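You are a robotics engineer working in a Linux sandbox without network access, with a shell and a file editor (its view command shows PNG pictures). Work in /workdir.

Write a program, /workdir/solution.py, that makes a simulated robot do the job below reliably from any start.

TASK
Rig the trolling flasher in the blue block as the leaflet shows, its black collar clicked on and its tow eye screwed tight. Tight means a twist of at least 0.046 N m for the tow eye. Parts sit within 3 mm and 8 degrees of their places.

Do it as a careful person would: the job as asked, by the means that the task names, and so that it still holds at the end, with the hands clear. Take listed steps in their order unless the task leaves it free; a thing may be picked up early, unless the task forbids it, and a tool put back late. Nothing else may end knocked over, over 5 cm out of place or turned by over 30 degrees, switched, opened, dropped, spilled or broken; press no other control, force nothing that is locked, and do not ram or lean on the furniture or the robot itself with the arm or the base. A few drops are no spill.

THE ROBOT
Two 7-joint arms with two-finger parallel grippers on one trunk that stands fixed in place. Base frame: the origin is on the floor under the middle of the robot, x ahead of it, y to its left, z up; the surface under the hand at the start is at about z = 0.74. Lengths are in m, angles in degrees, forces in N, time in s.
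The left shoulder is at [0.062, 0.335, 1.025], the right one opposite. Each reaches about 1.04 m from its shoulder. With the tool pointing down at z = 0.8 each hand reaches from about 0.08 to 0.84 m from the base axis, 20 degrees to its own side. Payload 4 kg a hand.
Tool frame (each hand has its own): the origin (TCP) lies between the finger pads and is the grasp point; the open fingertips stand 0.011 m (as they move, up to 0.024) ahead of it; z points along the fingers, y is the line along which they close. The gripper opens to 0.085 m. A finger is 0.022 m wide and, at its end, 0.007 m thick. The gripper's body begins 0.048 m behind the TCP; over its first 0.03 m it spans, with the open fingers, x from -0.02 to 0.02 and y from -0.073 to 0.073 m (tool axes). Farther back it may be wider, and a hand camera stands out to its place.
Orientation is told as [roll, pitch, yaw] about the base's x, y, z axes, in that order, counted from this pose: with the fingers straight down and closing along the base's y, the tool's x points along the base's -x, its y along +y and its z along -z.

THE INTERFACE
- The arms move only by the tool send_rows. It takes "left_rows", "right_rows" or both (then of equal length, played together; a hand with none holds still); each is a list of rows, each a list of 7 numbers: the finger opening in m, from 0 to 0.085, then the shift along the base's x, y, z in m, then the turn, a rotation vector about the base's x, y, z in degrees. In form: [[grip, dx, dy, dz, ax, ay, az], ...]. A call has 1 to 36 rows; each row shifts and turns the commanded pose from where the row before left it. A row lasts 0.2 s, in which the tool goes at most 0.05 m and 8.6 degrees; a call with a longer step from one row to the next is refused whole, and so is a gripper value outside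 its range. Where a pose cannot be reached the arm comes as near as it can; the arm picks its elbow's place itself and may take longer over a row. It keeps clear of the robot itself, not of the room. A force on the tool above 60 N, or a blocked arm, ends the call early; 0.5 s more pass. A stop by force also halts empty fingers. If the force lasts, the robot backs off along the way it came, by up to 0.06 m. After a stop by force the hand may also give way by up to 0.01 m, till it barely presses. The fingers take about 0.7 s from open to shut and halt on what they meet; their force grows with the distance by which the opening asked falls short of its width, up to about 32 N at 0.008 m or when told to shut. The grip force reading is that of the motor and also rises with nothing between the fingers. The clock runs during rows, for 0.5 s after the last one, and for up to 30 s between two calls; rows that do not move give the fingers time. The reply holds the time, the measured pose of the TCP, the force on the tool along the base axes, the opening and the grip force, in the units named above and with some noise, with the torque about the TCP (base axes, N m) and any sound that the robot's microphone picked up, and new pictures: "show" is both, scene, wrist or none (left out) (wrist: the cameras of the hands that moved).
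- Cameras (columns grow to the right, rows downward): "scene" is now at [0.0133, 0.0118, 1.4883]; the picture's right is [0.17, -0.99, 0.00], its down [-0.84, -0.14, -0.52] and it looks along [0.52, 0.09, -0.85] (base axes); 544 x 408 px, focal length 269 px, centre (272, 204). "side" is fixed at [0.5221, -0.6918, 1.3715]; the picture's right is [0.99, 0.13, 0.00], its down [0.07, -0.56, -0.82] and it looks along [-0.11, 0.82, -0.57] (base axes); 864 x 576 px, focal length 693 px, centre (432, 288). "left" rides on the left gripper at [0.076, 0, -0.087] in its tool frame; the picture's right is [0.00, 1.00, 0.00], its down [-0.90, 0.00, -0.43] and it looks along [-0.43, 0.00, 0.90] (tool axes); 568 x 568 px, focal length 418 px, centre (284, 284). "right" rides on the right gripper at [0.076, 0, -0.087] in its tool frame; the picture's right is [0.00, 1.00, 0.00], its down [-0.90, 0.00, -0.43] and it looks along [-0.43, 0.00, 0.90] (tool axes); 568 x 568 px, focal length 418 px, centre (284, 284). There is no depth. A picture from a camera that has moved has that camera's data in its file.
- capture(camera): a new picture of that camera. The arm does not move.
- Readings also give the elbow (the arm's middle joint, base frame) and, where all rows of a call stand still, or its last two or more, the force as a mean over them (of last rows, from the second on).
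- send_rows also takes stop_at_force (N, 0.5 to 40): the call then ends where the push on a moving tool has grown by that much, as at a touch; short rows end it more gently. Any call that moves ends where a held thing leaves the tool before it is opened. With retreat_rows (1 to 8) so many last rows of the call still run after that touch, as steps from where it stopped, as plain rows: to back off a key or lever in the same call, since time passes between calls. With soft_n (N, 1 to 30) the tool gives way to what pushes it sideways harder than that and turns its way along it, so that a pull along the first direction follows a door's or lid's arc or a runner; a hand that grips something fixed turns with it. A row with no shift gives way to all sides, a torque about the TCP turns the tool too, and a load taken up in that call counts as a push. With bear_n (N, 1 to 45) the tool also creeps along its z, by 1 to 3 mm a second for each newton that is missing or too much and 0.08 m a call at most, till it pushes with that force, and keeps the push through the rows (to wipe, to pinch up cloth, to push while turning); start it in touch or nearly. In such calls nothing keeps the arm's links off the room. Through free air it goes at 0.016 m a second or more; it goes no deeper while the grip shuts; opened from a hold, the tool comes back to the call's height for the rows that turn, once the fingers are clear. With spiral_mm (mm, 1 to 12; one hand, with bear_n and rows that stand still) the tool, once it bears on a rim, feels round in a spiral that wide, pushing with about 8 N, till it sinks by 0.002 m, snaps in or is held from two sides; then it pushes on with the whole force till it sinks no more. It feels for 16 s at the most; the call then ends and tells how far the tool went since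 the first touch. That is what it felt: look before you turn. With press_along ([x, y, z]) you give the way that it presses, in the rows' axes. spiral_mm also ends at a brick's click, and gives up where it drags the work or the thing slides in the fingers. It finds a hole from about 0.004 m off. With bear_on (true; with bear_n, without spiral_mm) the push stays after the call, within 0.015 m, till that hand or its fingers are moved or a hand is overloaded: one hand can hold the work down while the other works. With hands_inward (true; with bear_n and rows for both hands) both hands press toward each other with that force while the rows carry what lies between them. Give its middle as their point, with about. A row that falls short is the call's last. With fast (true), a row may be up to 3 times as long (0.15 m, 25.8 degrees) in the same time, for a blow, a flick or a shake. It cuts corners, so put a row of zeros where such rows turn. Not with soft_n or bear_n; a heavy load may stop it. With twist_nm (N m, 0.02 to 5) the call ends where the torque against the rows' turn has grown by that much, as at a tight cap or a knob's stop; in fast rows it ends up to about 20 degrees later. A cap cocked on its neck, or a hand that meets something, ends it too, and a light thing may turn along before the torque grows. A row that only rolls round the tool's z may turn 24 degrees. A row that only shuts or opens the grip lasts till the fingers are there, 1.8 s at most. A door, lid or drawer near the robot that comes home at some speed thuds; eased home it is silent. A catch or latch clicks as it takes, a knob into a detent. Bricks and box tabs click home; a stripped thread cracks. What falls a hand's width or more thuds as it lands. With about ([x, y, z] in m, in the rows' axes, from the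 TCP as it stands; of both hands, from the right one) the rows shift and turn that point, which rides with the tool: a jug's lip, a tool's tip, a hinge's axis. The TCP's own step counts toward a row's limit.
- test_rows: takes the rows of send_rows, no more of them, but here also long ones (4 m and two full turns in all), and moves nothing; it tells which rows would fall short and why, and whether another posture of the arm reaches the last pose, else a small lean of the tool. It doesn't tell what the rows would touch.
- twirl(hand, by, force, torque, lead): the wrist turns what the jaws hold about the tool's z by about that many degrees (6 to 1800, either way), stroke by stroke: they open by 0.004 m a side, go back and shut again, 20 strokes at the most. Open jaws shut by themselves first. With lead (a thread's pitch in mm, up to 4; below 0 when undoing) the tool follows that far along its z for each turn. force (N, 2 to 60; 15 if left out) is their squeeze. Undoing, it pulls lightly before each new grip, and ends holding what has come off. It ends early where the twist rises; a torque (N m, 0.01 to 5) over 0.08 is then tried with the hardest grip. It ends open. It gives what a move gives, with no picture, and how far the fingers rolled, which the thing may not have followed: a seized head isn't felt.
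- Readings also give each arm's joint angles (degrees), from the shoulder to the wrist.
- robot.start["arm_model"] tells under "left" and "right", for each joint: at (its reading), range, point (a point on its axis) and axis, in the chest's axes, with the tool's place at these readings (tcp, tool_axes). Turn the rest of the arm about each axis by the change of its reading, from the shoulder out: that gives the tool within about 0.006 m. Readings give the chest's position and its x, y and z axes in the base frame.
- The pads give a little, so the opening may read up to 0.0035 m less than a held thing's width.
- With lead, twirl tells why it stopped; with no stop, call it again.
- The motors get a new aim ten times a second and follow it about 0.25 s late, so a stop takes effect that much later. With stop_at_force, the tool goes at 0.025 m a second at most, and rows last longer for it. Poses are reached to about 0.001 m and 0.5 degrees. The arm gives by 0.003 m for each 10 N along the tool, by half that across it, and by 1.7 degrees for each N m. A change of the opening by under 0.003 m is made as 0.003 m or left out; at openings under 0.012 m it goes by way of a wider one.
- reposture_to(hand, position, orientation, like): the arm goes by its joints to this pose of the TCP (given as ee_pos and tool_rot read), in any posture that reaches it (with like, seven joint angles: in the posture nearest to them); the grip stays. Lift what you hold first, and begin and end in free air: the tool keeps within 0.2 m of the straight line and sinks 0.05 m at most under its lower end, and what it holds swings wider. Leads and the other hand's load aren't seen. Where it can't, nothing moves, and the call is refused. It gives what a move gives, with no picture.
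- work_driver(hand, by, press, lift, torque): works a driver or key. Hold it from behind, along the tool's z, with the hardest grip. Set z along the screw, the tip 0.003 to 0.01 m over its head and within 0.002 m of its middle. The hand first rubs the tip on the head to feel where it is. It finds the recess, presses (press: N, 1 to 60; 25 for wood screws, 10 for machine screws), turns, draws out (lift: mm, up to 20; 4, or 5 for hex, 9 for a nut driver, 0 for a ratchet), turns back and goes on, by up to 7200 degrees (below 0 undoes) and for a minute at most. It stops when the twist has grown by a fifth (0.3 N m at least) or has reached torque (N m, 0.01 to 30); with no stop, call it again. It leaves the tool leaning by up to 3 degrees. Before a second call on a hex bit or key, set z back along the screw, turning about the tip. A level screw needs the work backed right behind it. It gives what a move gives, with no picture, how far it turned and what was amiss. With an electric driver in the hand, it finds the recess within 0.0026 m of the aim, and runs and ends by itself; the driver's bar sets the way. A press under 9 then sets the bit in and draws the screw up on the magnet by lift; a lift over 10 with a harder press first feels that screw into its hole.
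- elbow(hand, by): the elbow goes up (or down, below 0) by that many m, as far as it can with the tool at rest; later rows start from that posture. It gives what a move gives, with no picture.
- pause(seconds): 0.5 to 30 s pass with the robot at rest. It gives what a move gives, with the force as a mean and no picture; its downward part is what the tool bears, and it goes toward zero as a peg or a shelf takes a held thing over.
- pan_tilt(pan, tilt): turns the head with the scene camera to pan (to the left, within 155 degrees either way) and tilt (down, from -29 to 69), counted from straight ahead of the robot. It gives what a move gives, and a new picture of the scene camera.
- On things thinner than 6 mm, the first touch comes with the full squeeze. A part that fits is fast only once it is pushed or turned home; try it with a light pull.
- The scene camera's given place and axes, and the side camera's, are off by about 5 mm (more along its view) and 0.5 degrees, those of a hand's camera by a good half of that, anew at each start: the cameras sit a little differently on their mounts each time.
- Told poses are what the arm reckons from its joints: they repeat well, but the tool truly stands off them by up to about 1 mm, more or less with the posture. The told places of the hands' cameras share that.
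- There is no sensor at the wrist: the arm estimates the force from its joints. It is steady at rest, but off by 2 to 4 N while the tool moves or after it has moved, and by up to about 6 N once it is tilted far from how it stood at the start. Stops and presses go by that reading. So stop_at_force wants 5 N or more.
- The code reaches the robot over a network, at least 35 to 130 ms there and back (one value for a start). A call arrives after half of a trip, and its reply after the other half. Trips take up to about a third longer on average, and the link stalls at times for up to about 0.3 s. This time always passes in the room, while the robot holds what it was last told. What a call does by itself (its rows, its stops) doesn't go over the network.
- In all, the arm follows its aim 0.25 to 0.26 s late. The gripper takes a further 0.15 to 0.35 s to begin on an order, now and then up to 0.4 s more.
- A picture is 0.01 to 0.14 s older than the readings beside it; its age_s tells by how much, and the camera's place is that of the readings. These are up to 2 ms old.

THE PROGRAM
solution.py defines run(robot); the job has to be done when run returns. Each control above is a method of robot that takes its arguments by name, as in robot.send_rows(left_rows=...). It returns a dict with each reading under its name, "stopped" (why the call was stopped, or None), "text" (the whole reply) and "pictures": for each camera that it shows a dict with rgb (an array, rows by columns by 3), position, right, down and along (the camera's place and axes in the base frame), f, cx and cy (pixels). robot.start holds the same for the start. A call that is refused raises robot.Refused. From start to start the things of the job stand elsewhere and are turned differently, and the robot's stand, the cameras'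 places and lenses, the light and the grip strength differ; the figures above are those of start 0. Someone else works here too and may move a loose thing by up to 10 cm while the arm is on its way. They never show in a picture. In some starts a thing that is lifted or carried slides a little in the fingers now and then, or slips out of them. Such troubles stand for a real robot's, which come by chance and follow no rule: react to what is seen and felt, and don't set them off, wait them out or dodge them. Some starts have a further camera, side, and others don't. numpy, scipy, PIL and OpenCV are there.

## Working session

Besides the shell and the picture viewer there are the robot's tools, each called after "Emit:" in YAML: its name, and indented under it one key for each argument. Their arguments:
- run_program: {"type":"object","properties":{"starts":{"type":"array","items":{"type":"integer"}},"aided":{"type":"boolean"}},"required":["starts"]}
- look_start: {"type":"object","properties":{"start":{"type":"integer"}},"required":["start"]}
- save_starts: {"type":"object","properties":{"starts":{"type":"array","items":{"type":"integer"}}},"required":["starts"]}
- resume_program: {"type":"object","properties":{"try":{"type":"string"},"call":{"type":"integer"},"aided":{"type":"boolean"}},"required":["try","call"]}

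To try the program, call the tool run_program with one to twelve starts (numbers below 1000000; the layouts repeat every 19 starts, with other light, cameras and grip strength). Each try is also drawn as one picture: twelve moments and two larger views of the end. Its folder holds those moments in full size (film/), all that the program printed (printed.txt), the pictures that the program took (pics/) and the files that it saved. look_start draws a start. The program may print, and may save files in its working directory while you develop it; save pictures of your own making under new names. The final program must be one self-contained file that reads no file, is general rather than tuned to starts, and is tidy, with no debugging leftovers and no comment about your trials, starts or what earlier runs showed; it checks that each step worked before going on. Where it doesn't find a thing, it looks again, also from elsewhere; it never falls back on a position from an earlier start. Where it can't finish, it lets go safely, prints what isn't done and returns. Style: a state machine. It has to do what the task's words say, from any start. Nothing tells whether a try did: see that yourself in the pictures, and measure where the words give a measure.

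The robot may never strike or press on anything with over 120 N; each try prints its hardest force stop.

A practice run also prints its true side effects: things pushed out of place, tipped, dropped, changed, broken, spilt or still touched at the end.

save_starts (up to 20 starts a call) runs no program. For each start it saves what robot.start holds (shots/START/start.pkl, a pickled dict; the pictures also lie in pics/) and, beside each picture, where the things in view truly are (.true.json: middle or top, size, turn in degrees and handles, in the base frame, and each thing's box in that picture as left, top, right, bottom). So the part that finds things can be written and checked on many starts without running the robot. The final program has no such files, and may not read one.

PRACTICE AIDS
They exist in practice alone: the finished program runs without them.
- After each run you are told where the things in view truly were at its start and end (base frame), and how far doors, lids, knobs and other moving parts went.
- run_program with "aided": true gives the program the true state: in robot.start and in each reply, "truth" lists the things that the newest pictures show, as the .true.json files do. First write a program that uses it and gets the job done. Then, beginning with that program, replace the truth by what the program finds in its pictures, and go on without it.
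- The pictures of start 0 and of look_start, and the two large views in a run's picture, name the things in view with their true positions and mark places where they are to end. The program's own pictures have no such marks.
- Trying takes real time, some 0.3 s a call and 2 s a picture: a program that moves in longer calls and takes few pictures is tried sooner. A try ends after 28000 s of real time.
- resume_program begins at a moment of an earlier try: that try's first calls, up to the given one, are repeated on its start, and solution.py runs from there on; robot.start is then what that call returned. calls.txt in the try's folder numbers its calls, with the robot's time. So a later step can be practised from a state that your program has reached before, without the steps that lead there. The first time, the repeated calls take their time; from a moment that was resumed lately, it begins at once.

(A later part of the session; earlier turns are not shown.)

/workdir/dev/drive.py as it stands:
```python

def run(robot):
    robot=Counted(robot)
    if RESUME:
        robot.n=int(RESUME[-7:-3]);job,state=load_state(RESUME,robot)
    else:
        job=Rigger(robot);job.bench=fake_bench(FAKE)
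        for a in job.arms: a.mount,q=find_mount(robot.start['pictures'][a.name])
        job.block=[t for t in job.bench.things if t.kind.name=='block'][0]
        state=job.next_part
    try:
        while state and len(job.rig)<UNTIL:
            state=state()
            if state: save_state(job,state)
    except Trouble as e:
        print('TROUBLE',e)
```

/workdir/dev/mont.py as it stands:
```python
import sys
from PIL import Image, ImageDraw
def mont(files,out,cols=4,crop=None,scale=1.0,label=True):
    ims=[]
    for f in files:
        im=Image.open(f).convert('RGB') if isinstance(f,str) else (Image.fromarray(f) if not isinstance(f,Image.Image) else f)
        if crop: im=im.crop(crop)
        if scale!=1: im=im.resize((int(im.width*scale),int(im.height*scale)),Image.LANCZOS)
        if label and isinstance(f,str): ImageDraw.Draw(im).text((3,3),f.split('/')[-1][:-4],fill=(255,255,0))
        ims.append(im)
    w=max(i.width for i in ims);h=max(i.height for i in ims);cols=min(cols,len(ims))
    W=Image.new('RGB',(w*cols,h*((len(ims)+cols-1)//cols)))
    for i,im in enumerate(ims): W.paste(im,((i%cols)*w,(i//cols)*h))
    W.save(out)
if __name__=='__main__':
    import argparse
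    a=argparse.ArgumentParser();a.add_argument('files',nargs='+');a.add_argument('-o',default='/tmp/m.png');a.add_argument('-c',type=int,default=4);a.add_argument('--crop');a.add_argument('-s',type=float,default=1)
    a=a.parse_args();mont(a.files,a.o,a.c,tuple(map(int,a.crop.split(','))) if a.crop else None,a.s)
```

Emit:
run_program:
  starts: [0,3,7,6]
  aided: true

```text
start 0: the program ran to its end; ended at 35 s after 17 calls; force stops 0; side effects: none; picture: runs/016_start0/film.png
truly, at the start (base frame, m): keel weight middle [0.462, 0.298, 0.766], turned -41.0 degrees; green rig bead middle [0.575, 0.446, 0.746], turned -15.0 degrees; star bush middle [0.433, 0.359, 0.767], turned -77.0 degrees; disc star middle [0.54, 0.35, 0.779], turned -90.0 degrees; red rig bead middle [0.397, 0.446, 0.746], turned -178.0 degrees; leaf carrier middle [0.536, 0.213, 0.775], turned -64.0 degrees; core tube middle [0.575, -0.065, 0.783], turned -90.0 degrees; rotor leaf middle [0.561, -0.125, 0.804], turned 0.0 degrees; rotor leaf middle [0.561, -0.17, 0.804], turned 0.0 degrees; rotor leaf middle [0.561, -0.215, 0.804], turned 0.0 degrees; rotor leaf middle [0.561, -0.26, 0.804], turned 0.0 degrees; leaf hood middle [0.34, 0.059, 0.767], turned -125.0 degrees; red rig bead middle [0.416, -0.028, 0.763], turned 78.0 degrees; nose cone middle [0.39, -0.16, 0.766], turned -90.0 degrees; green rig bead middle [0.619, -0.07, 0.763], turned 88.0 degrees; flasher shaft middle [0.45, 0.074, 0.772], turned 0.0 degrees
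truly, at the end (base frame, m): keel weight middle [0.462, 0.298, 0.766], turned -41.0 degrees; green rig bead middle [0.575, 0.446, 0.746], turned -15.0 degrees; star bush middle [0.433, 0.359, 0.767], turned -77.0 degrees; disc star middle [0.54, 0.35, 0.779], turned -90.0 degrees; red rig bead middle [0.397, 0.446, 0.746], turned -178.0 degrees; leaf carrier middle [0.536, 0.213, 0.775], turned -64.0 degrees; core tube middle [0.575, -0.065, 0.783], turned -90.0 degrees; rotor leaf middle [0.561, -0.125, 0.804], turned 0.0 degrees; rotor leaf middle [0.561, -0.17, 0.804], turned 0.0 degrees; rotor leaf middle [0.561, -0.215, 0.804], turned 0.0 degrees; rotor leaf middle [0.561, -0.26, 0.804], turned 0.0 degrees; leaf hood middle [0.34, 0.059, 0.767], turned -125.0 degrees; red rig bead middle [0.416, -0.028, 0.763], turned 78.0 degrees; nose cone middle [0.39, -0.16, 0.766], turned -90.0 degrees; green rig bead middle [0.619, -0.07, 0.763], turned 88.0 degrees; flasher shaft middle [0.45, 0.074, 0.772], turned 0.0 degrees
right 0.9636363636363636
left 0.990909090909091
    [reposture_to left] [15.0, -0.0, 15.0, 52.0, 0.0, 95.0, -0.0]
    [reposture_to right] [-28.0, 36.0, 0.0, 58.0, -20.0, 104.0, 115.0]
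t 34.9

start 3: the program crashed; ended at 9 s after 1 calls; force stops 0; side effects: none; picture: runs/016_start3/film.png
truly, at the start (base frame, m): keel weight middle [0.368, 0.255, 0.766], turned -40.0 degrees; green rig bead middle [0.46, 0.118, 0.763], turned 136.0 degrees; star bush middle [0.382, 0.058, 0.767], turned 158.0 degrees; disc star middle [0.54, 0.2, 0.779], turned -90.0 degrees; red rig bead middle [0.351, 0.22, 0.763], turned 151.0 degrees; leaf carrier middle [0.315, -0.085, 0.769], turned -12.0 degrees; core tube middle [0.575, -0.215, 0.783], turned -90.0 degrees; rotor leaf middle [0.561, -0.275, 0.804], turned 0.0 degrees; rotor leaf middle [0.561, -0.32, 0.804], turned 0.0 degrees; rotor leaf middle [0.561, -0.365, 0.804], turned 0.0 degrees; rotor leaf middle [0.561, -0.41, 0.804], turned 0.0 degrees; leaf hood middle [0.354, -0.441, 0.767], turned 40.0 degrees; red rig bead middle [0.459, -0.227, 0.763], turned 17.0 degrees; nose cone middle [0.39, -0.31, 0.766], turned -90.0 degrees; green rig bead middle [0.646, -0.203, 0.745], turned 43.0 degrees; flasher shaft middle [0.45, -0.076, 0.772], turned 0.0 degrees
truly, at the end (base frame, m): keel weight middle [0.368, 0.255, 0.766], turned -40.0 degrees; green rig bead middle [0.46, 0.118, 0.763], turned 136.0 degrees; star bush middle [0.382, 0.058, 0.767], turned 158.0 degrees; disc star middle [0.54, 0.2, 0.779], turned -90.0 degrees; red rig bead middle [0.351, 0.22, 0.763], turned 151.0 degrees; leaf carrier middle [0.315, -0.085, 0.769], turned -12.0 degrees; core tube middle [0.575, -0.215, 0.783], turned -90.0 degrees; rotor leaf middle [0.561, -0.275, 0.804], turned 0.0 degrees; rotor leaf middle [0.561, -0.32, 0.804], turned 0.0 degrees; rotor leaf middle [0.561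, -0.365, 0.804], turned 0.0 degrees; rotor leaf middle [0.561, -0.41, 0.804], turned 0.0 degrees; leaf hood middle [0.354, -0.441, 0.767], turned 40.0 degrees; red rig bead middle [0.459, -0.227, 0.763], turned 17.0 degrees; nose cone middle [0.39, -0.31, 0.766], turned -90.0 degrees; green rig bead middle [0.646, -0.203, 0.745], turned 43.0 degrees; flasher shaft middle [0.45, -0.076, 0.772], turned 0.0 degrees
right 1.0
left 1.0
    [reposture_to left] [-11.0, 0.0, -11.0, 52.0, 0.0, 95.0, -0.0]
Traceback (most recent call last):
  File "solution.py", line 1645, in run
    for i,v in enumerate(job.sweep()): keep(v,'s%d'%i)
                         ~~~~~~~~~^^
  File "solution.py", line 1046, in sweep
    self.travel(arm, pose)
    ~~~~~~~~~~~^^^^^^^^^^^
  File "solution.py", line 1071, in travel
    raise Trouble("the %s arm finds no way" % arm.name)
<run_path>.Trouble: the right arm finds no way

start 7: the program ran to its end; ended at 35 s after 17 calls; force stops 0; side effects: none; picture: runs/016_start7/film.png
truly, at the start (base frame, m): keel weight middle [0.311, 0.343, 0.766], turned 65.0 degrees; green rig bead middle [0.238, -0.089, 0.763], turned -26.0 degrees; star bush middle [0.21, 0.188, 0.75], turned 142.0 degrees; disc star middle [0.44, 0.3, 0.779], turned -90.0 degrees; red rig bead middle [0.343, 0.35, 0.763], turned -161.0 degrees; leaf carrier middle [0.493, 0.162, 0.775], turned -56.0 degrees; core tube middle [0.475, -0.115, 0.783], turned -90.0 degrees; rotor leaf middle [0.461, -0.175, 0.804], turned 0.0 degrees; rotor leaf middle [0.461, -0.22, 0.804], turned 0.0 degrees; rotor leaf middle [0.461, -0.265, 0.804], turned 0.0 degrees; rotor leaf middle [0.461, -0.31, 0.804], turned 0.0 degrees; leaf hood middle [0.275, -0.271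, 0.767], turned 15.0 degrees; red rig bead middle [0.489, -0.048, 0.763], turned -167.0 degrees; nose cone middle [0.29, -0.21, 0.766], turned -90.0 degrees; green rig bead middle [0.399, -0.078, 0.763], turned 81.0 degrees; flasher shaft middle [0.35, 0.024, 0.772], turned 0.0 degrees
truly, at the end (base frame, m): keel weight middle [0.311, 0.343, 0.766], turned 65.0 degrees; green rig bead middle [0.238, -0.089, 0.763], turned -26.0 degrees; star bush middle [0.21, 0.188, 0.75], turned 142.0 degrees; disc star middle [0.44, 0.3, 0.779], turned -90.0 degrees; red rig bead middle [0.343, 0.35, 0.763], turned -161.0 degrees; leaf carrier middle [0.493, 0.162, 0.775], turned -56.0 degrees; core tube middle [0.475, -0.115, 0.783], turned -90.0 degrees; rotor leaf middle [0.461, -0.175, 0.804], turned 0.0 degrees; rotor leaf middle [0.461, -0.22, 0.804], turned 0.0 degrees; rotor leaf middle [0.461, -0.265, 0.804], turned 0.0 degrees; rotor leaf middle [0.461, -0.31, 0.804], turned 0.0 degrees; leaf hood middle [0.275, -0.271, 0.767], turned 15.0 degrees; red rig bead middle [0.489, -0.048, 0.763], turned -167.0 degrees; nose cone middle [0.29, -0.21, 0.766], turned -90.0 degrees; green rig bead middle [0.399, -0.078, 0.763], turned 81.0 degrees; flasher shaft middle [0.35, 0.024, 0.772], turned 0.0 degrees
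right 1.0
left 1.0
    [reposture_to left] [14.0, -0.0, 14.0, 52.0, 0.0, 95.0, -0.0]
    [reposture_to right] [-41.0, 29.0, -1.0, 70.0, -15.0, 102.0, 128.0]
t 34.9

start 6: the program ran to its end; ended at 33 s after 17 calls; force stops 0; side effects: none; picture: runs/016_start6/film.png
truly, at the start (base frame, m): keel weight middle [0.447, 0.09, 0.766], turned 5.0 degrees; green rig bead middle [0.305, 0.14, 0.763], turned -51.0 degrees; star bush middle [0.352, 0.157, 0.767], turned 86.0 degrees; disc star middle [0.49, 0.25, 0.779], turned -90.0 degrees; red rig bead middle [0.289, 0.004, 0.763], turned -118.0 degrees; leaf carrier middle [0.546, 0.124, 0.775], turned -80.0 degrees; core tube middle [0.525, -0.165, 0.783], turned -90.0 degrees; rotor leaf middle [0.511, -0.225, 0.804], turned 0.0 degrees; rotor leaf middle [0.511, -0.27, 0.804], turned 0.0 degrees; rotor leaf middle [0.511, -0.315, 0.804], turned 0.0 degrees; rotor leaf middle [0.511, -0.36, 0.804], turned 0.0 degrees; leaf hood middle [0.275, -0.277, 0.763], turned 1.0 degrees; red rig bead middle [0.437, -0.136, 0.763], turned -171.0 degrees; nose cone middle [0.34, -0.26, 0.766], turned -90.0 degrees; green rig bead middle [0.495, 0.032, 0.763], turned -90.0 degrees; flasher shaft middle [0.4, -0.026, 0.772], turned 0.0 degrees
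truly, at the end (base frame, m): keel weight middle [0.447, 0.09, 0.766], turned 5.0 degrees; green rig bead middle [0.305, 0.14, 0.763], turned -51.0 degrees; star bush middle [0.352, 0.157, 0.767], turned 86.0 degrees; disc star middle [0.49, 0.25, 0.779], turned -90.0 degrees; red rig bead middle [0.289, 0.004, 0.763], turned -118.0 degrees; leaf carrier middle [0.546, 0.124, 0.775], turned -80.0 degrees; core tube middle [0.525, -0.165, 0.783], turned -90.0 degrees; rotor leaf middle [0.511, -0.225, 0.804], turned 0.0 degrees; rotor leaf middle [0.511, -0.27, 0.804], turned 0.0 degrees; rotor leaf middle [0.511, -0.315, 0.804], turned 0.0 degrees; rotor leaf middle [0.511, -0.36, 0.804], turned 0.0 degrees; leaf hood middle [0.275, -0.277, 0.763], turned 1.0 degrees; red rig bead middle [0.437, -0.136, 0.763], turned -171.0 degrees; nose cone middle [0.34, -0.26, 0.766], turned -90.0 degrees; green rig bead middle [0.495, 0.032, 0.763], turned -90.0 degrees; flasher shaft middle [0.4, -0.026, 0.772], turned 0.0 degrees
right 0.9818181818181818
left 0.8454545454545455
    [reposture_to left] [-2.0, 0.0, -1.0, 52.0, -0.0, 95.0, 0.0]
    [reposture_to right] [-40.0, 39.0, -2.0, 52.0, -16.0, 110.0, 124.0]
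t 33.0
```

```bash
cd /workdir; for d in runs/01[6-9]*; do ls -l --time-style=full-iso $d/s0.png $d/survey.pkl | awk '{print $7,$9}'; done; python3 dev/mont.py runs/017_start3/s?.png -c 4 -s 0.8
```

```text
01:38:26.725437353 runs/016_start0/s0.png
01:38:26.819867974 runs/016_start0/survey.pkl
01:38:25.185437288 runs/016_start6/s0.png
01:38:25.291200241 runs/016_start6/survey.pkl
01:38:26.349437337 runs/016_start7/s0.png
01:38:26.448508618 runs/016_start7/survey.pklls: cannot access 'runs/016_start3/s0.png': No such file or directory
ls: cannot access 'runs/016_start3/survey.pkl': No such file or directory
Traceback (most recent call last):
  File "/workdir/dev/mont.py", line 18, in <module>
    a=a.parse_args();mont(a.files,a.o,a.c,tuple(map(int,a.crop.split(','))) if a.crop else None,a.s)
                     ~~~~^^^^^^^^^^^^^^^^^^^^^^^^^^^^^^^^^^^^^^^^^^^^^^^^^^^^^^^^^^^^^^^^^^^^^^^^^^^
  File "/workdir/dev/mont.py", line 6, in mont
    im=Image.open(f).convert('RGB') if isinstance(f,str) else (Image.fromarray(f) if not isinstance(f,Image.Image) else f)
       ~~~~~~~~~~^^^
FileNotFoundError: [Errno 2] No such file or directory: 'runs/017_start3/s?.png'
```

View /tmp/m.png

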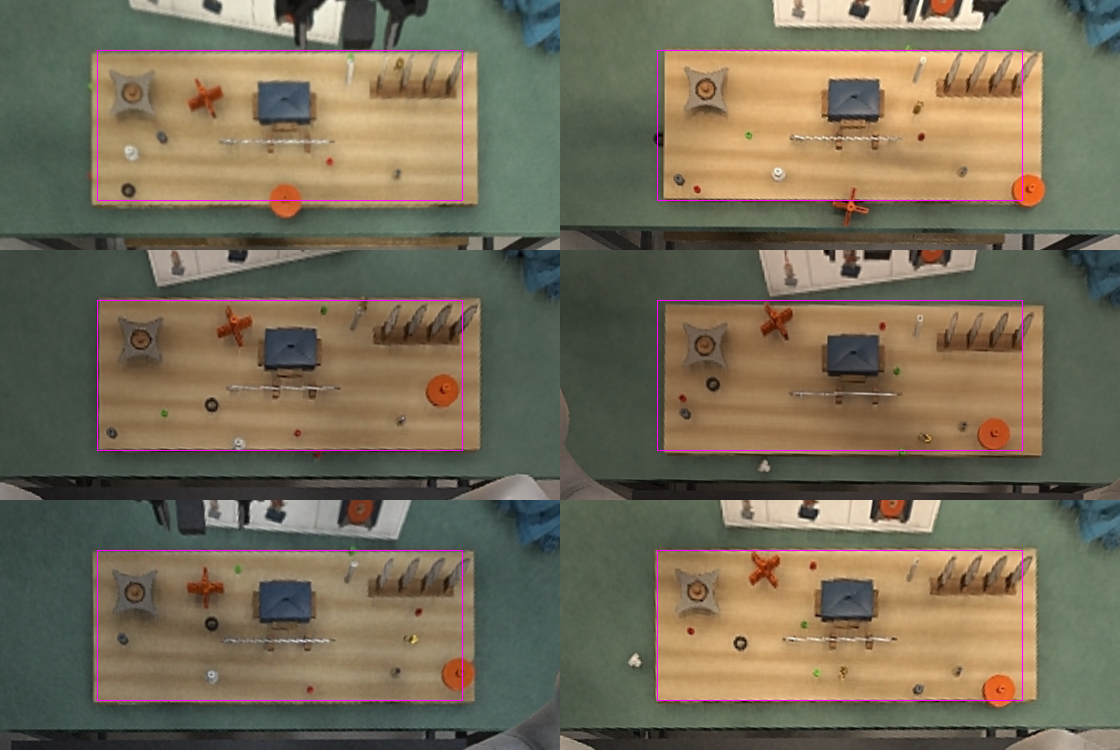

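```bash
cd /workdir && ls && wc -l src/* dev/* && cat mk.sh && nproc && free -g
```

```text
dev
mk.sh
pics
runs
shots
solution.py
src
start0
   116 src/a_geom.py
   320 src/b_arm.py
   301 src/c_shapes.py
   141 src/d_world.py
    38 src/e2_survey.py
   164 src/e_motion.py
    75 src/f_grasp.py
   370 src/g_job.py
    16 dev/collect.py
    71 dev/dbg.py
    16 dev/drive.py
    14 dev/e1.py
    22 dev/e2.py
    18 dev/e3.py
    29 dev/e4.py
    25 dev/e5.py
    47 dev/e6.py
     9 dev/e7.py
    28 dev/env.py
    34 dev/fake.py
    33 dev/kin.py
    50 dev/kinsim.py
    38 dev/lib0.py
    18 dev/mont.py
    19 dev/show.py
    15 dev/tri.py
    31 dev/v0.py
  2058 total
#!/bin/bash
# usage: mk.sh [UNTIL] [RESUME file] [FAKE]
cd /workdir
(cat src/*.py dev/dbg.py dev/fake.py; echo "UNTIL=${1:-99};RESUME='${2:+/workdir/$2}';FAKE=${3:-0}"; cat ${DRIVE:-dev/drive.py}) > solution.py
python3 -c "exec(open('/workdir/solution.py').read())"
2
               total        used        free      shared  buff/cache   available
Mem:               3           0           3           0           0           3
Swap:              0           0           0
```

```bash
cd /workdir && cat src/a_geom.py src/b_arm.py
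```

```text
"""Rigs the trolling flasher in the blue block, in the order of its leaflet."""
import copy

import cv2
import numpy as np
from scipy.spatial.transform import Rotation

MM = 0.001
UP = np.array([0.0, 0.0, 1.0])
FINGERS_DOWN = np.diag([-1.0, 1.0, -1.0])
QUARTER = np.array([[0.0, 1.0], [-1.0, 0.0]])


class Trouble(Exception):
    """A step did not work out."""


# ---------------------------------------------------------------- geometry

def unit(v):
    v = np.asarray(v, float)
    return v / np.maximum(np.linalg.norm(v, axis=-1, keepdims=True), 1e-12)


def norm(v):
    return np.linalg.norm(v, axis=-1)


def turn(rotvec):
    """Rotation matrix of a rotation vector in radians."""
    x, y, z = rotvec
    angle = np.sqrt(x * x + y * y + z * z) + 1e-15
    k = np.array([[0, -z, y], [z, 0, -x], [-y, x, 0]]) / angle
    return np.eye(3) + np.sin(angle) * k + (1 - np.cos(angle)) * k @ k


def rotvec(R):
    return Rotation.from_matrix(R).as_rotvec()


def spin(degrees):
    return turn(UP * np.radians(degrees))


def heading(degrees):
    return spin(degrees)[:, 0]


def azimuth(v):
    return np.degrees(np.arctan2(v[1], v[0]))


def wrap(degrees, period=360.0):
    return (degrees + period / 2) % period - period / 2


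def lean(axis):
    """Angle between an axis and the vertical, in degrees."""
    return np.degrees(np.arccos(np.clip(axis[2], -1, 1)))


def swing(a, b):
    """Shortest rotation that takes direction a to direction b."""
    a, b = unit(a), unit(b)
    normal = np.cross(a, b)
    if norm(normal) < 1e-9:
        normal = np.cross(a, [0.6, 0.8, 0.0] if abs(a[2]) > 0.5 else UP) * 1e-9
    return turn(unit(normal) * np.arctan2(norm(normal), a @ b))


def hand(az, tilt):
    """Tool axes with the camera side toward az; tilt swings the fingers that way, camera on top."""
    return spin(az) @ turn([0, -np.radians(tilt), 0]) @ np.diag([1.0, -1.0, -1.0])


def hand_angles(R):
    az = azimuth(R[:, 1]) + 90
    return wrap(az), np.degrees(np.arctan2(R[:, 2] @ heading(az), -R[2, 2]))


def at_height(p, z):
    return np.array([p[0], p[1], z])


class Pose:
    """Place and axes of a frame."""

    def __init__(self, p=(0, 0, 0), R=None):
        self.p = np.array(p, float)
        self.R = np.eye(3) if R is None else np.array(R, float)

    def __call__(self, points):
        return np.asarray(points) @ self.R.T + self.p

    def __matmul__(self, other):
        return Pose(self(other.p), self.R @ other.R)

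    def local(self, points):
        return (np.asarray(points) - self.p) @ self.R

    def inverse(self):
        return Pose(-self.p @ self.R, self.R.T)

    def shifted(self, by):
        return Pose(self.p + by, self.R)

    def nudged(self, x):
        return Pose(self.p + x[:3], turn(x[3:]) @ self.R)

    @property
    def axis(self):
        return self.R[:, 2]

    @property
    def yaw(self):
        return azimuth(self.R[:, 0])


# ---------------------------------------------------------------- pictures

def sample(img, uv):
    shape = uv.shape[:-1]
    flat = uv.reshape(shape[0], -1, 2).astype(np.float32)
    got = cv2.remap(img, flat[..., 0], flat[..., 1], cv2.INTER_LINEAR, borderMode=cv2.BORDER_REPLICATE)
    return got.reshape(*shape, -1)


def segment(a, b, count):
    """Points along a straight edge, and its direction at each."""
    a, b = np.array(a, float), np.array(b, float)
    return a + (np.arange(count)[:, None] + 0.5) / count * (b - a), np.tile(unit(b - a), (count, 1))


def stack(pieces):
    return tuple(np.concatenate(column) for column in zip(*pieces))


def refine(residuals, x, sigma, rounds=2, prior=None):
    """Gauss-Newton steps on residuals(x), with a prior of spread sigma."""
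    x, sigma = np.array(x, float), np.asarray(sigma, float)
    prior = np.zeros(len(x)) if prior is None else prior
    for _ in range(rounds):
        r = residuals(x)
        J = np.array([(residuals(x + step) - r) * 100 for step in np.diag(sigma) / 100]).T
        x -= sigma * np.linalg.solve(J.T @ J + np.eye(len(x)), J.T @ r + (x - prior) / sigma)
    return x


class View:
    """A picture with the pose of its camera (axes: right, down, along)."""

    def __init__(self, picture, camera, tool=None, opening=0.085):
        self.rgb = np.asarray(picture["rgb"])[..., :3]
        self.camera, self.tool, self.opening = camera, tool, opening
        self.f = picture["f"]
        self.centre = np.array([picture["cx"], picture["cy"]]) - 0.5
        self.size = np.array(self.rgb.shape[1::-1])
        self.img = cv2.GaussianBlur((self.rgb.astype(np.float32) / 255) ** 0.6, (0, 0), 0.7)
        self.covered = finger_mask(self) if tool else np.zeros(self.rgb.shape[:2], np.uint8)

    def in_hand(self):
        """The same picture, with its camera given in the tool frame."""
        view = copy.copy(self)
        view.camera, view.tool = self.tool.inverse() @ self.camera, Pose()
        return view

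    def project(self, points):
        q = self.camera.local(points)
        return q[..., :2] / np.maximum(q[..., 2:], 1e-3) * self.f + self.centre

    def contains(self, uv, margin=3):
        return np.all((uv >= margin) & (uv < self.size - margin), axis=-1)

    def rays(self, uv):
        xy = (np.asarray(uv, float) - self.centre) / self.f
        return np.concatenate([xy, np.ones_like(xy[..., :1])], -1) @ self.camera.R.T

    def hit(self, uv, z):
        """Where pixels lie in the level plane at height z."""
        d = self.rays(uv)
        return self.camera.p + d * (z - self.camera.p[2]) / d[..., 2:]

    def outline(self, points, tangents):
        """Pixels of edge points, and the edges' normals there."""
        uv = self.project(points)
        return uv, unit(self.project(points + 1e-4 * tangents) - uv) @ QUARTER

    def contrast(self, uv, normals, reach, sign=None):
        """Edge strength along the normals, in steps of half a pixel."""
        steps = np.arange(-reach - 1, reach + 1.01, 0.5)
        line = uv[:, None] + steps[None, :, None] * normals[:, None]
        side = 1.5 * (normals @ QUARTER)[:, None]
        profile = (sample(self.img, line - side) + sample(self.img, line) + sample(self.img, line + side)) / 3
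        slope = profile[:, 2:] - profile[:, :-2]
        strength = norm(slope)
        if sign is not None:
            signed = np.maximum(0, slope.sum(2) * sign[:, None] / np.sqrt(3))
            strength = np.where(sign[:, None] == 0, strength, signed)
        return steps[1:-1], strength

    def nearest_edges(self, uv, normals, reach, sign=None):
        """Offset and strength of the best edge near each pixel."""
        steps, g = self.contrast(uv, normals, reach, sign)
        peak = (g[:, 1:-1] >= g[:, :-2]) & (g[:, 1:-1] > g[:, 2:])
        merit = peak * np.sqrt(g[:, 1:-1]) * np.exp(-0.5 * (steps[1:-1] / reach) ** 2)
        k, i = merit.argmax(1) + 1, np.arange(len(uv))
        a, b, c = g[i, k - 1], g[i, k], g[i, k + 1]
        offset = steps[k] + 0.5 * np.clip(0.5 * (a - c) / np.minimum(a - 2 * b + c, -1e-6), -0.5, 0.5)
        return offset, b * (merit.max(1) > 0)


# ---------------------------------------------------------------- the hand

CAMERA_MOUNT = Pose([0.0762, 0, -0.0867], np.array([[0, 1, 0], [-0.9023, 0, -0.4311], [-0.4311, 0, 0.9023]]).T)
PAD_HALF, PAD_LENGTH, OPEN = 11 * MM, 37.5 * MM, 0.085


def fingertip(opening):
    """How far the fingertips stand ahead of the TCP."""
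    return np.sqrt(57.15 ** 2 - (opening / MM / 2 - 5.3) ** 2) * MM - 32.9 * MM


def pad_edges():
    """Edges of the open pads in the tool frame, with the way to their brighter side."""
    face, tip = 42.6, 10.4
    lines = [((11, face + 1.35, -25), (11, face + 1.35, 5), 14, (0, 1, 0)),
             ((11, face + 6.45, -25), (11, face + 6.45, -8), 8, (0, -1, 0)),
             ((11, face + 2, -27.1), (11, face + 5.5, -27.1), 6, (0, 0, 1)),
             ((-11, face, -25), (-11, face, 5), 14, (0, -1, 0)),
             ((-6, face, tip), (5, face, tip), 8, (0, -1, 0)),
             ((10, face + 1.5, 8.1), (10, face + 5, 8.1), 5, (0, 0, 0))]
    pieces = []
    for mirror in ([1, 1, 1], [1, -1, 1]):
        for a, b, count, bright in lines:
            points, tangents = segment(a, b, count)
            pieces.append((points * mirror * MM, tangents * mirror, np.tile(bright, (count, 1)) * mirror))
    return stack(pieces)


def find_mount(picture):
    """The camera's pose on the hand, from where it sees the open pads; and the share of edges that fit."""
    points, tangents, bright = pad_edges()
    sigma = np.repeat([2.5 * MM, 0.004], 3)
    view = View(picture, CAMERA_MOUNT)

    def pixels(x):
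        view.camera = CAMERA_MOUNT.nudged(x)
        return view.project(points)

    target, normals = view.outline(points, tangents)
    sign = np.sign(np.round(((view.project(points + 1e-4 * bright) - target) * normals).sum(1), 6))
    gray = cv2.GaussianBlur(view.img.mean(2), (0, 0), 1.5)
    slope = np.dstack([cv2.Sobel(gray, -1, 1, 0), cv2.Sobel(gray, -1, 0, 1)]) / 8
    shifts = np.mgrid[-42:43:1.5, -42:43:1.5].reshape(2, -1).T
    for side in np.split(np.arange(len(points)), 2):
        g = (sample(slope, target[side, None] + shifts) * normals[side, None]).sum(2) * sign[side, None]
        target[side] += shifts[np.clip(g, -0.02, 0.02).mean(0).argmax()]
    x = refine(lambda x: (pixels(x) - target).ravel() / 10, np.zeros(6), sigma)
    for reach in (6, 4, 3, 2, 2):
        uv = pixels(x)
        offset, strength = view.nearest_edges(uv, normals, reach, sign)
        target = uv + normals * offset[:, None]
        for _ in range(3):
            miss = ((pixels(x) - target) * normals).sum(1)
            weight = np.clip(strength / 0.02, 0, 1) / np.sqrt(1 + (4 * miss / reach) ** 2) / 0.4
            x = refine(lambda x: ((pixels(x) - target) * normals).sum(1) * weight, x, sigma, 1)
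    return CAMERA_MOUNT.nudged(x), np.mean((abs(miss) < 0.7) & (strength > 0.01))


class Chain:
    """Kinematics of one arm, to tell in advance what it can reach and where its elbow will go."""

    def __init__(self, start, name):
        model = start["arm_model"][name]
        chest = Pose(start["chest position"], np.array(start["chest axes"]).T)
        self.zero, self.limits = np.array(model["at"]), np.array(model["range"])
        self.points, self.axes = chest(model["point"]), unit(np.array(model["axis"]) @ chest.R.T)
        self.tool = chest @ Pose(model["tcp"], Rotation.from_matrix(np.array(model["tool_axes"]).T).as_matrix())
        self.shoulder = self.points[1]

    def forward(self, q):
        """The tool's pose, and a point and the axis of each joint."""
        R, t = np.eye(3), np.zeros(3)
        points, axes = np.zeros((7, 3)), np.zeros((7, 3))
        for i, angle in enumerate(np.radians(q - self.zero)):
            points[i], axes[i] = R @ self.points[i] + t, R @ self.axes[i]
            R = R @ turn(self.axes[i] * angle)
            t = points[i] - R @ self.points[i]
        return Pose(t, R) @ self.tool, points, axes

    def wrist(self, pose):
        """The wrist's place for a tool pose, from the shoulder."""
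        return pose.p - 0.31 * pose.axis - self.shoulder

    def solve(self, q, pose, rounds, free=1.0):
        """The joint angles nearest to q that give a pose, or None."""
        for _ in range(rounds):
            tool, points, axes = self.forward(q)
            error = np.r_[pose.p - tool.p, 0.3 * rotvec(pose.R @ tool.R.T)]
            if norm(error) < 4e-4:
                return q
            J = np.vstack([np.cross(axes, tool.p - points).T, 0.3 * axes.T]) * free
            dq = np.degrees(J.T @ np.linalg.solve(J @ J.T + 2e-5 * np.eye(6), error))
            q = q + dq * min(1, 30 / abs(dq).max())
        return None

    def within(self, q):
        """Whether the joints are off their stops, with the wrist bent the usual way and the upper arm not leaning back."""
        return np.all((q > self.limits[:, 0] + 4) & (q < self.limits[:, 1] - 3)) and q[5] > 8 and q[1] > -20

    def postures(self, pose):
        """Joint angles for a pose, those with the elbow highest first."""
        wrist = self.wrist(pose)
        for swivel in (0, 20, -20, 45, -45) if 0.265 < norm(wrist) < 0.728 else ():
            seed = np.array([azimuth(wrist) * self.axes[0, 2] + 0.7 * swivel, 35, swivel, 100, 0, 50, 0])
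            q = self.solve(seed, pose, 25, np.arange(7) != 2)
            if q is not None and wrap(q[5]) < 0:
                q = self.solve(q * [1, 1, 1, 1, 1, -1, 1] + [0, 0, 0, 0, 180, 0, 180], pose, 6)
            if q is not None and self.within(wrap(q)):
                yield wrap(q)

    def follow(self, q, poses):
        """The joint angles along a path of small steps; None if it meets a stop or whips the arm round."""
        track = []
        for pose in poses:
            last, q = q, self.solve(q, pose, 6)
            if q is None or not self.within(q) or (track and abs(q - last).max() > 13):
                return None
            track.append(q)
        return track

    def hops(self, a, b):
        """Stops on the straight way by the joints from a to b, between which the tool neither swings wide nor sags."""
        places = np.array([self.forward(q)[0].p for q in np.linspace(a, b, 9)])
        swings = norm(places - np.linspace(places[0], places[-1], 9)).max()
        if swings < 0.12 and places[[0, -1], 2].min() - places[:, 2].min() < 0.03 and abs(b - a).max() < 165:
            return [b]
        return self.hops(a, (a + b) / 2) + self.hops((a + b) / 2, b)

    def lifted(self, q, height):
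        """A posture like q with the tool at a height at least, drawn toward the shoulder if that is out of reach."""
        pose = self.forward(q)[0]
        pose = pose.shifted(UP * max(0.0, height - pose.p[2]))
        while norm(self.wrist(pose)) > 0.71:
            pose = pose.shifted(-0.01 * unit(self.wrist(pose) * [1, 1, 0]))
        return self.solve(q, pose, 25)


class Arm:
    """One arm with its gripper and camera. Rows are steps of the commanded pose, which is kept as aim."""

    def __init__(self, robot, name):
        self.robot, self.name = robot, name
        self.chain = Chain(robot.start, name)
        self.mount = CAMERA_MOUNT
        self.load, self.held, self.width = None, None, 0.0
        self.read(robot.start)
        self.aim, self.grip = self.pose, min(OPEN, self.opening)
        self.heard = ""

    def read(self, reply):
        self.reply = reply
        angles = Rotation.from_euler("xyz", reply[self.name + "_tool_rot"], degrees=True)
        self.pose = Pose(reply[self.name + "_ee_pos"], angles.as_matrix() @ FINGERS_DOWN)
        self.opening = reply[self.name + "_opening"]
        self.force = np.array(reply[self.name + "_force"])
        self.joints = np.array(reply[self.name + "_joint angles"])

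    def rows(self, poses, step=0.045, turn_step=8.0):
        rows, last = [], self.aim
        for pose in poses:
            change = np.r_[pose.p - last.p, np.degrees(rotvec(pose.R @ last.R.T))]
            count = int(np.ceil(max(norm(change[:3]) / step, norm(change[3:]) / turn_step, 1e-9)))
            rows += [[self.grip, *map(float, change / count)]] * count
            last = pose
        return rows

    def move(self, *poses, step=0.045, turn_step=8.0, rest=0, show=None, **options):
        """Moves through poses and tells whether it got to the last."""
        rows = self.rows(poses, step, turn_step) + [[self.grip, 0, 0, 0, 0, 0, 0]] * rest
        for first in range(0, len(rows), 36):
            batch = rows[first:first + 36]
            if show and first + 36 >= len(rows):
                options["show"] = show
            self.read(self.robot.send_rows(**{self.name + "_rows": batch}, **options))
            self.heard += self.reply["text"]
            for row in batch:
                self.aim = self.aim.nudged(np.r_[row[1:4], np.radians(row[4:])])
            astray = norm(self.pose.p - self.aim.p) > 6 * MM or norm(rotvec(self.pose.R @ self.aim.R.T)) > 0.04
            if self.reply["stopped"] or astray:
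                self.aim = self.pose
                self.check_load()
                return False
            self.check_load()
        return True

    def check_load(self):
        if self.load and self.opening < max(self.width / 2, self.width - 5 * MM):
            lost, self.load = self.load, None
            raise Trouble("the %s slipped from the fingers" % lost.kind.name)

    def settle(self, pose, point=(0, 0, 0), rise=9 * MM):
        """Comes down to a pose again and again, aiming off till a point of the tool stands where it should."""
        offset = np.zeros(3)
        for _ in range(4):
            aim = pose.shifted(offset)
            self.move(aim.shifted([2 * MM, 2 * MM, rise]), *[aim.shifted(UP * rise * k / 6) for k in (3, 2, 1, 0)], rest=1)
            miss = pose(point) - self.pose(point)
            if norm(miss[:2]) < 0.35 * MM:
                break
            offset += 0.8 * np.clip(miss, -2 * MM, 2 * MM)

    def slide(self, by, step=0.045, **options):
        return self.move(self.aim.shifted(by), step=step, **options)

    def set_grip(self, opening, rest=2):
        self.grip = float(np.clip(opening, 0, OPEN))
        self.move(rest=rest)

    def reposture(self, pose, joints):
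        angles = Rotation.from_matrix(pose.R @ FINGERS_DOWN).as_euler("xyz", degrees=True)
        try:
            self.read(self.robot.reposture_to(hand=self.name, position=pose.p.tolist(), orientation=angles.tolist(),
                                              like=joints.tolist()))
        except self.robot.Refused:
            return False
        self.aim = pose if norm(pose.p - self.pose.p) < 4 * MM else self.pose
        self.check_load()
        return True

    def look(self, *poses, **options):
        """A picture of the hand's camera, taken at rest after the given move."""
        self.move(*poses, rest=2, show="wrist", **options)
        pictures = self.reply["pictures"]
        picture = pictures.get(self.name) or self.robot.capture(camera=self.name)["pictures"][self.name]
        return View(picture, self.pose @ self.mount, self.pose, self.opening)
```

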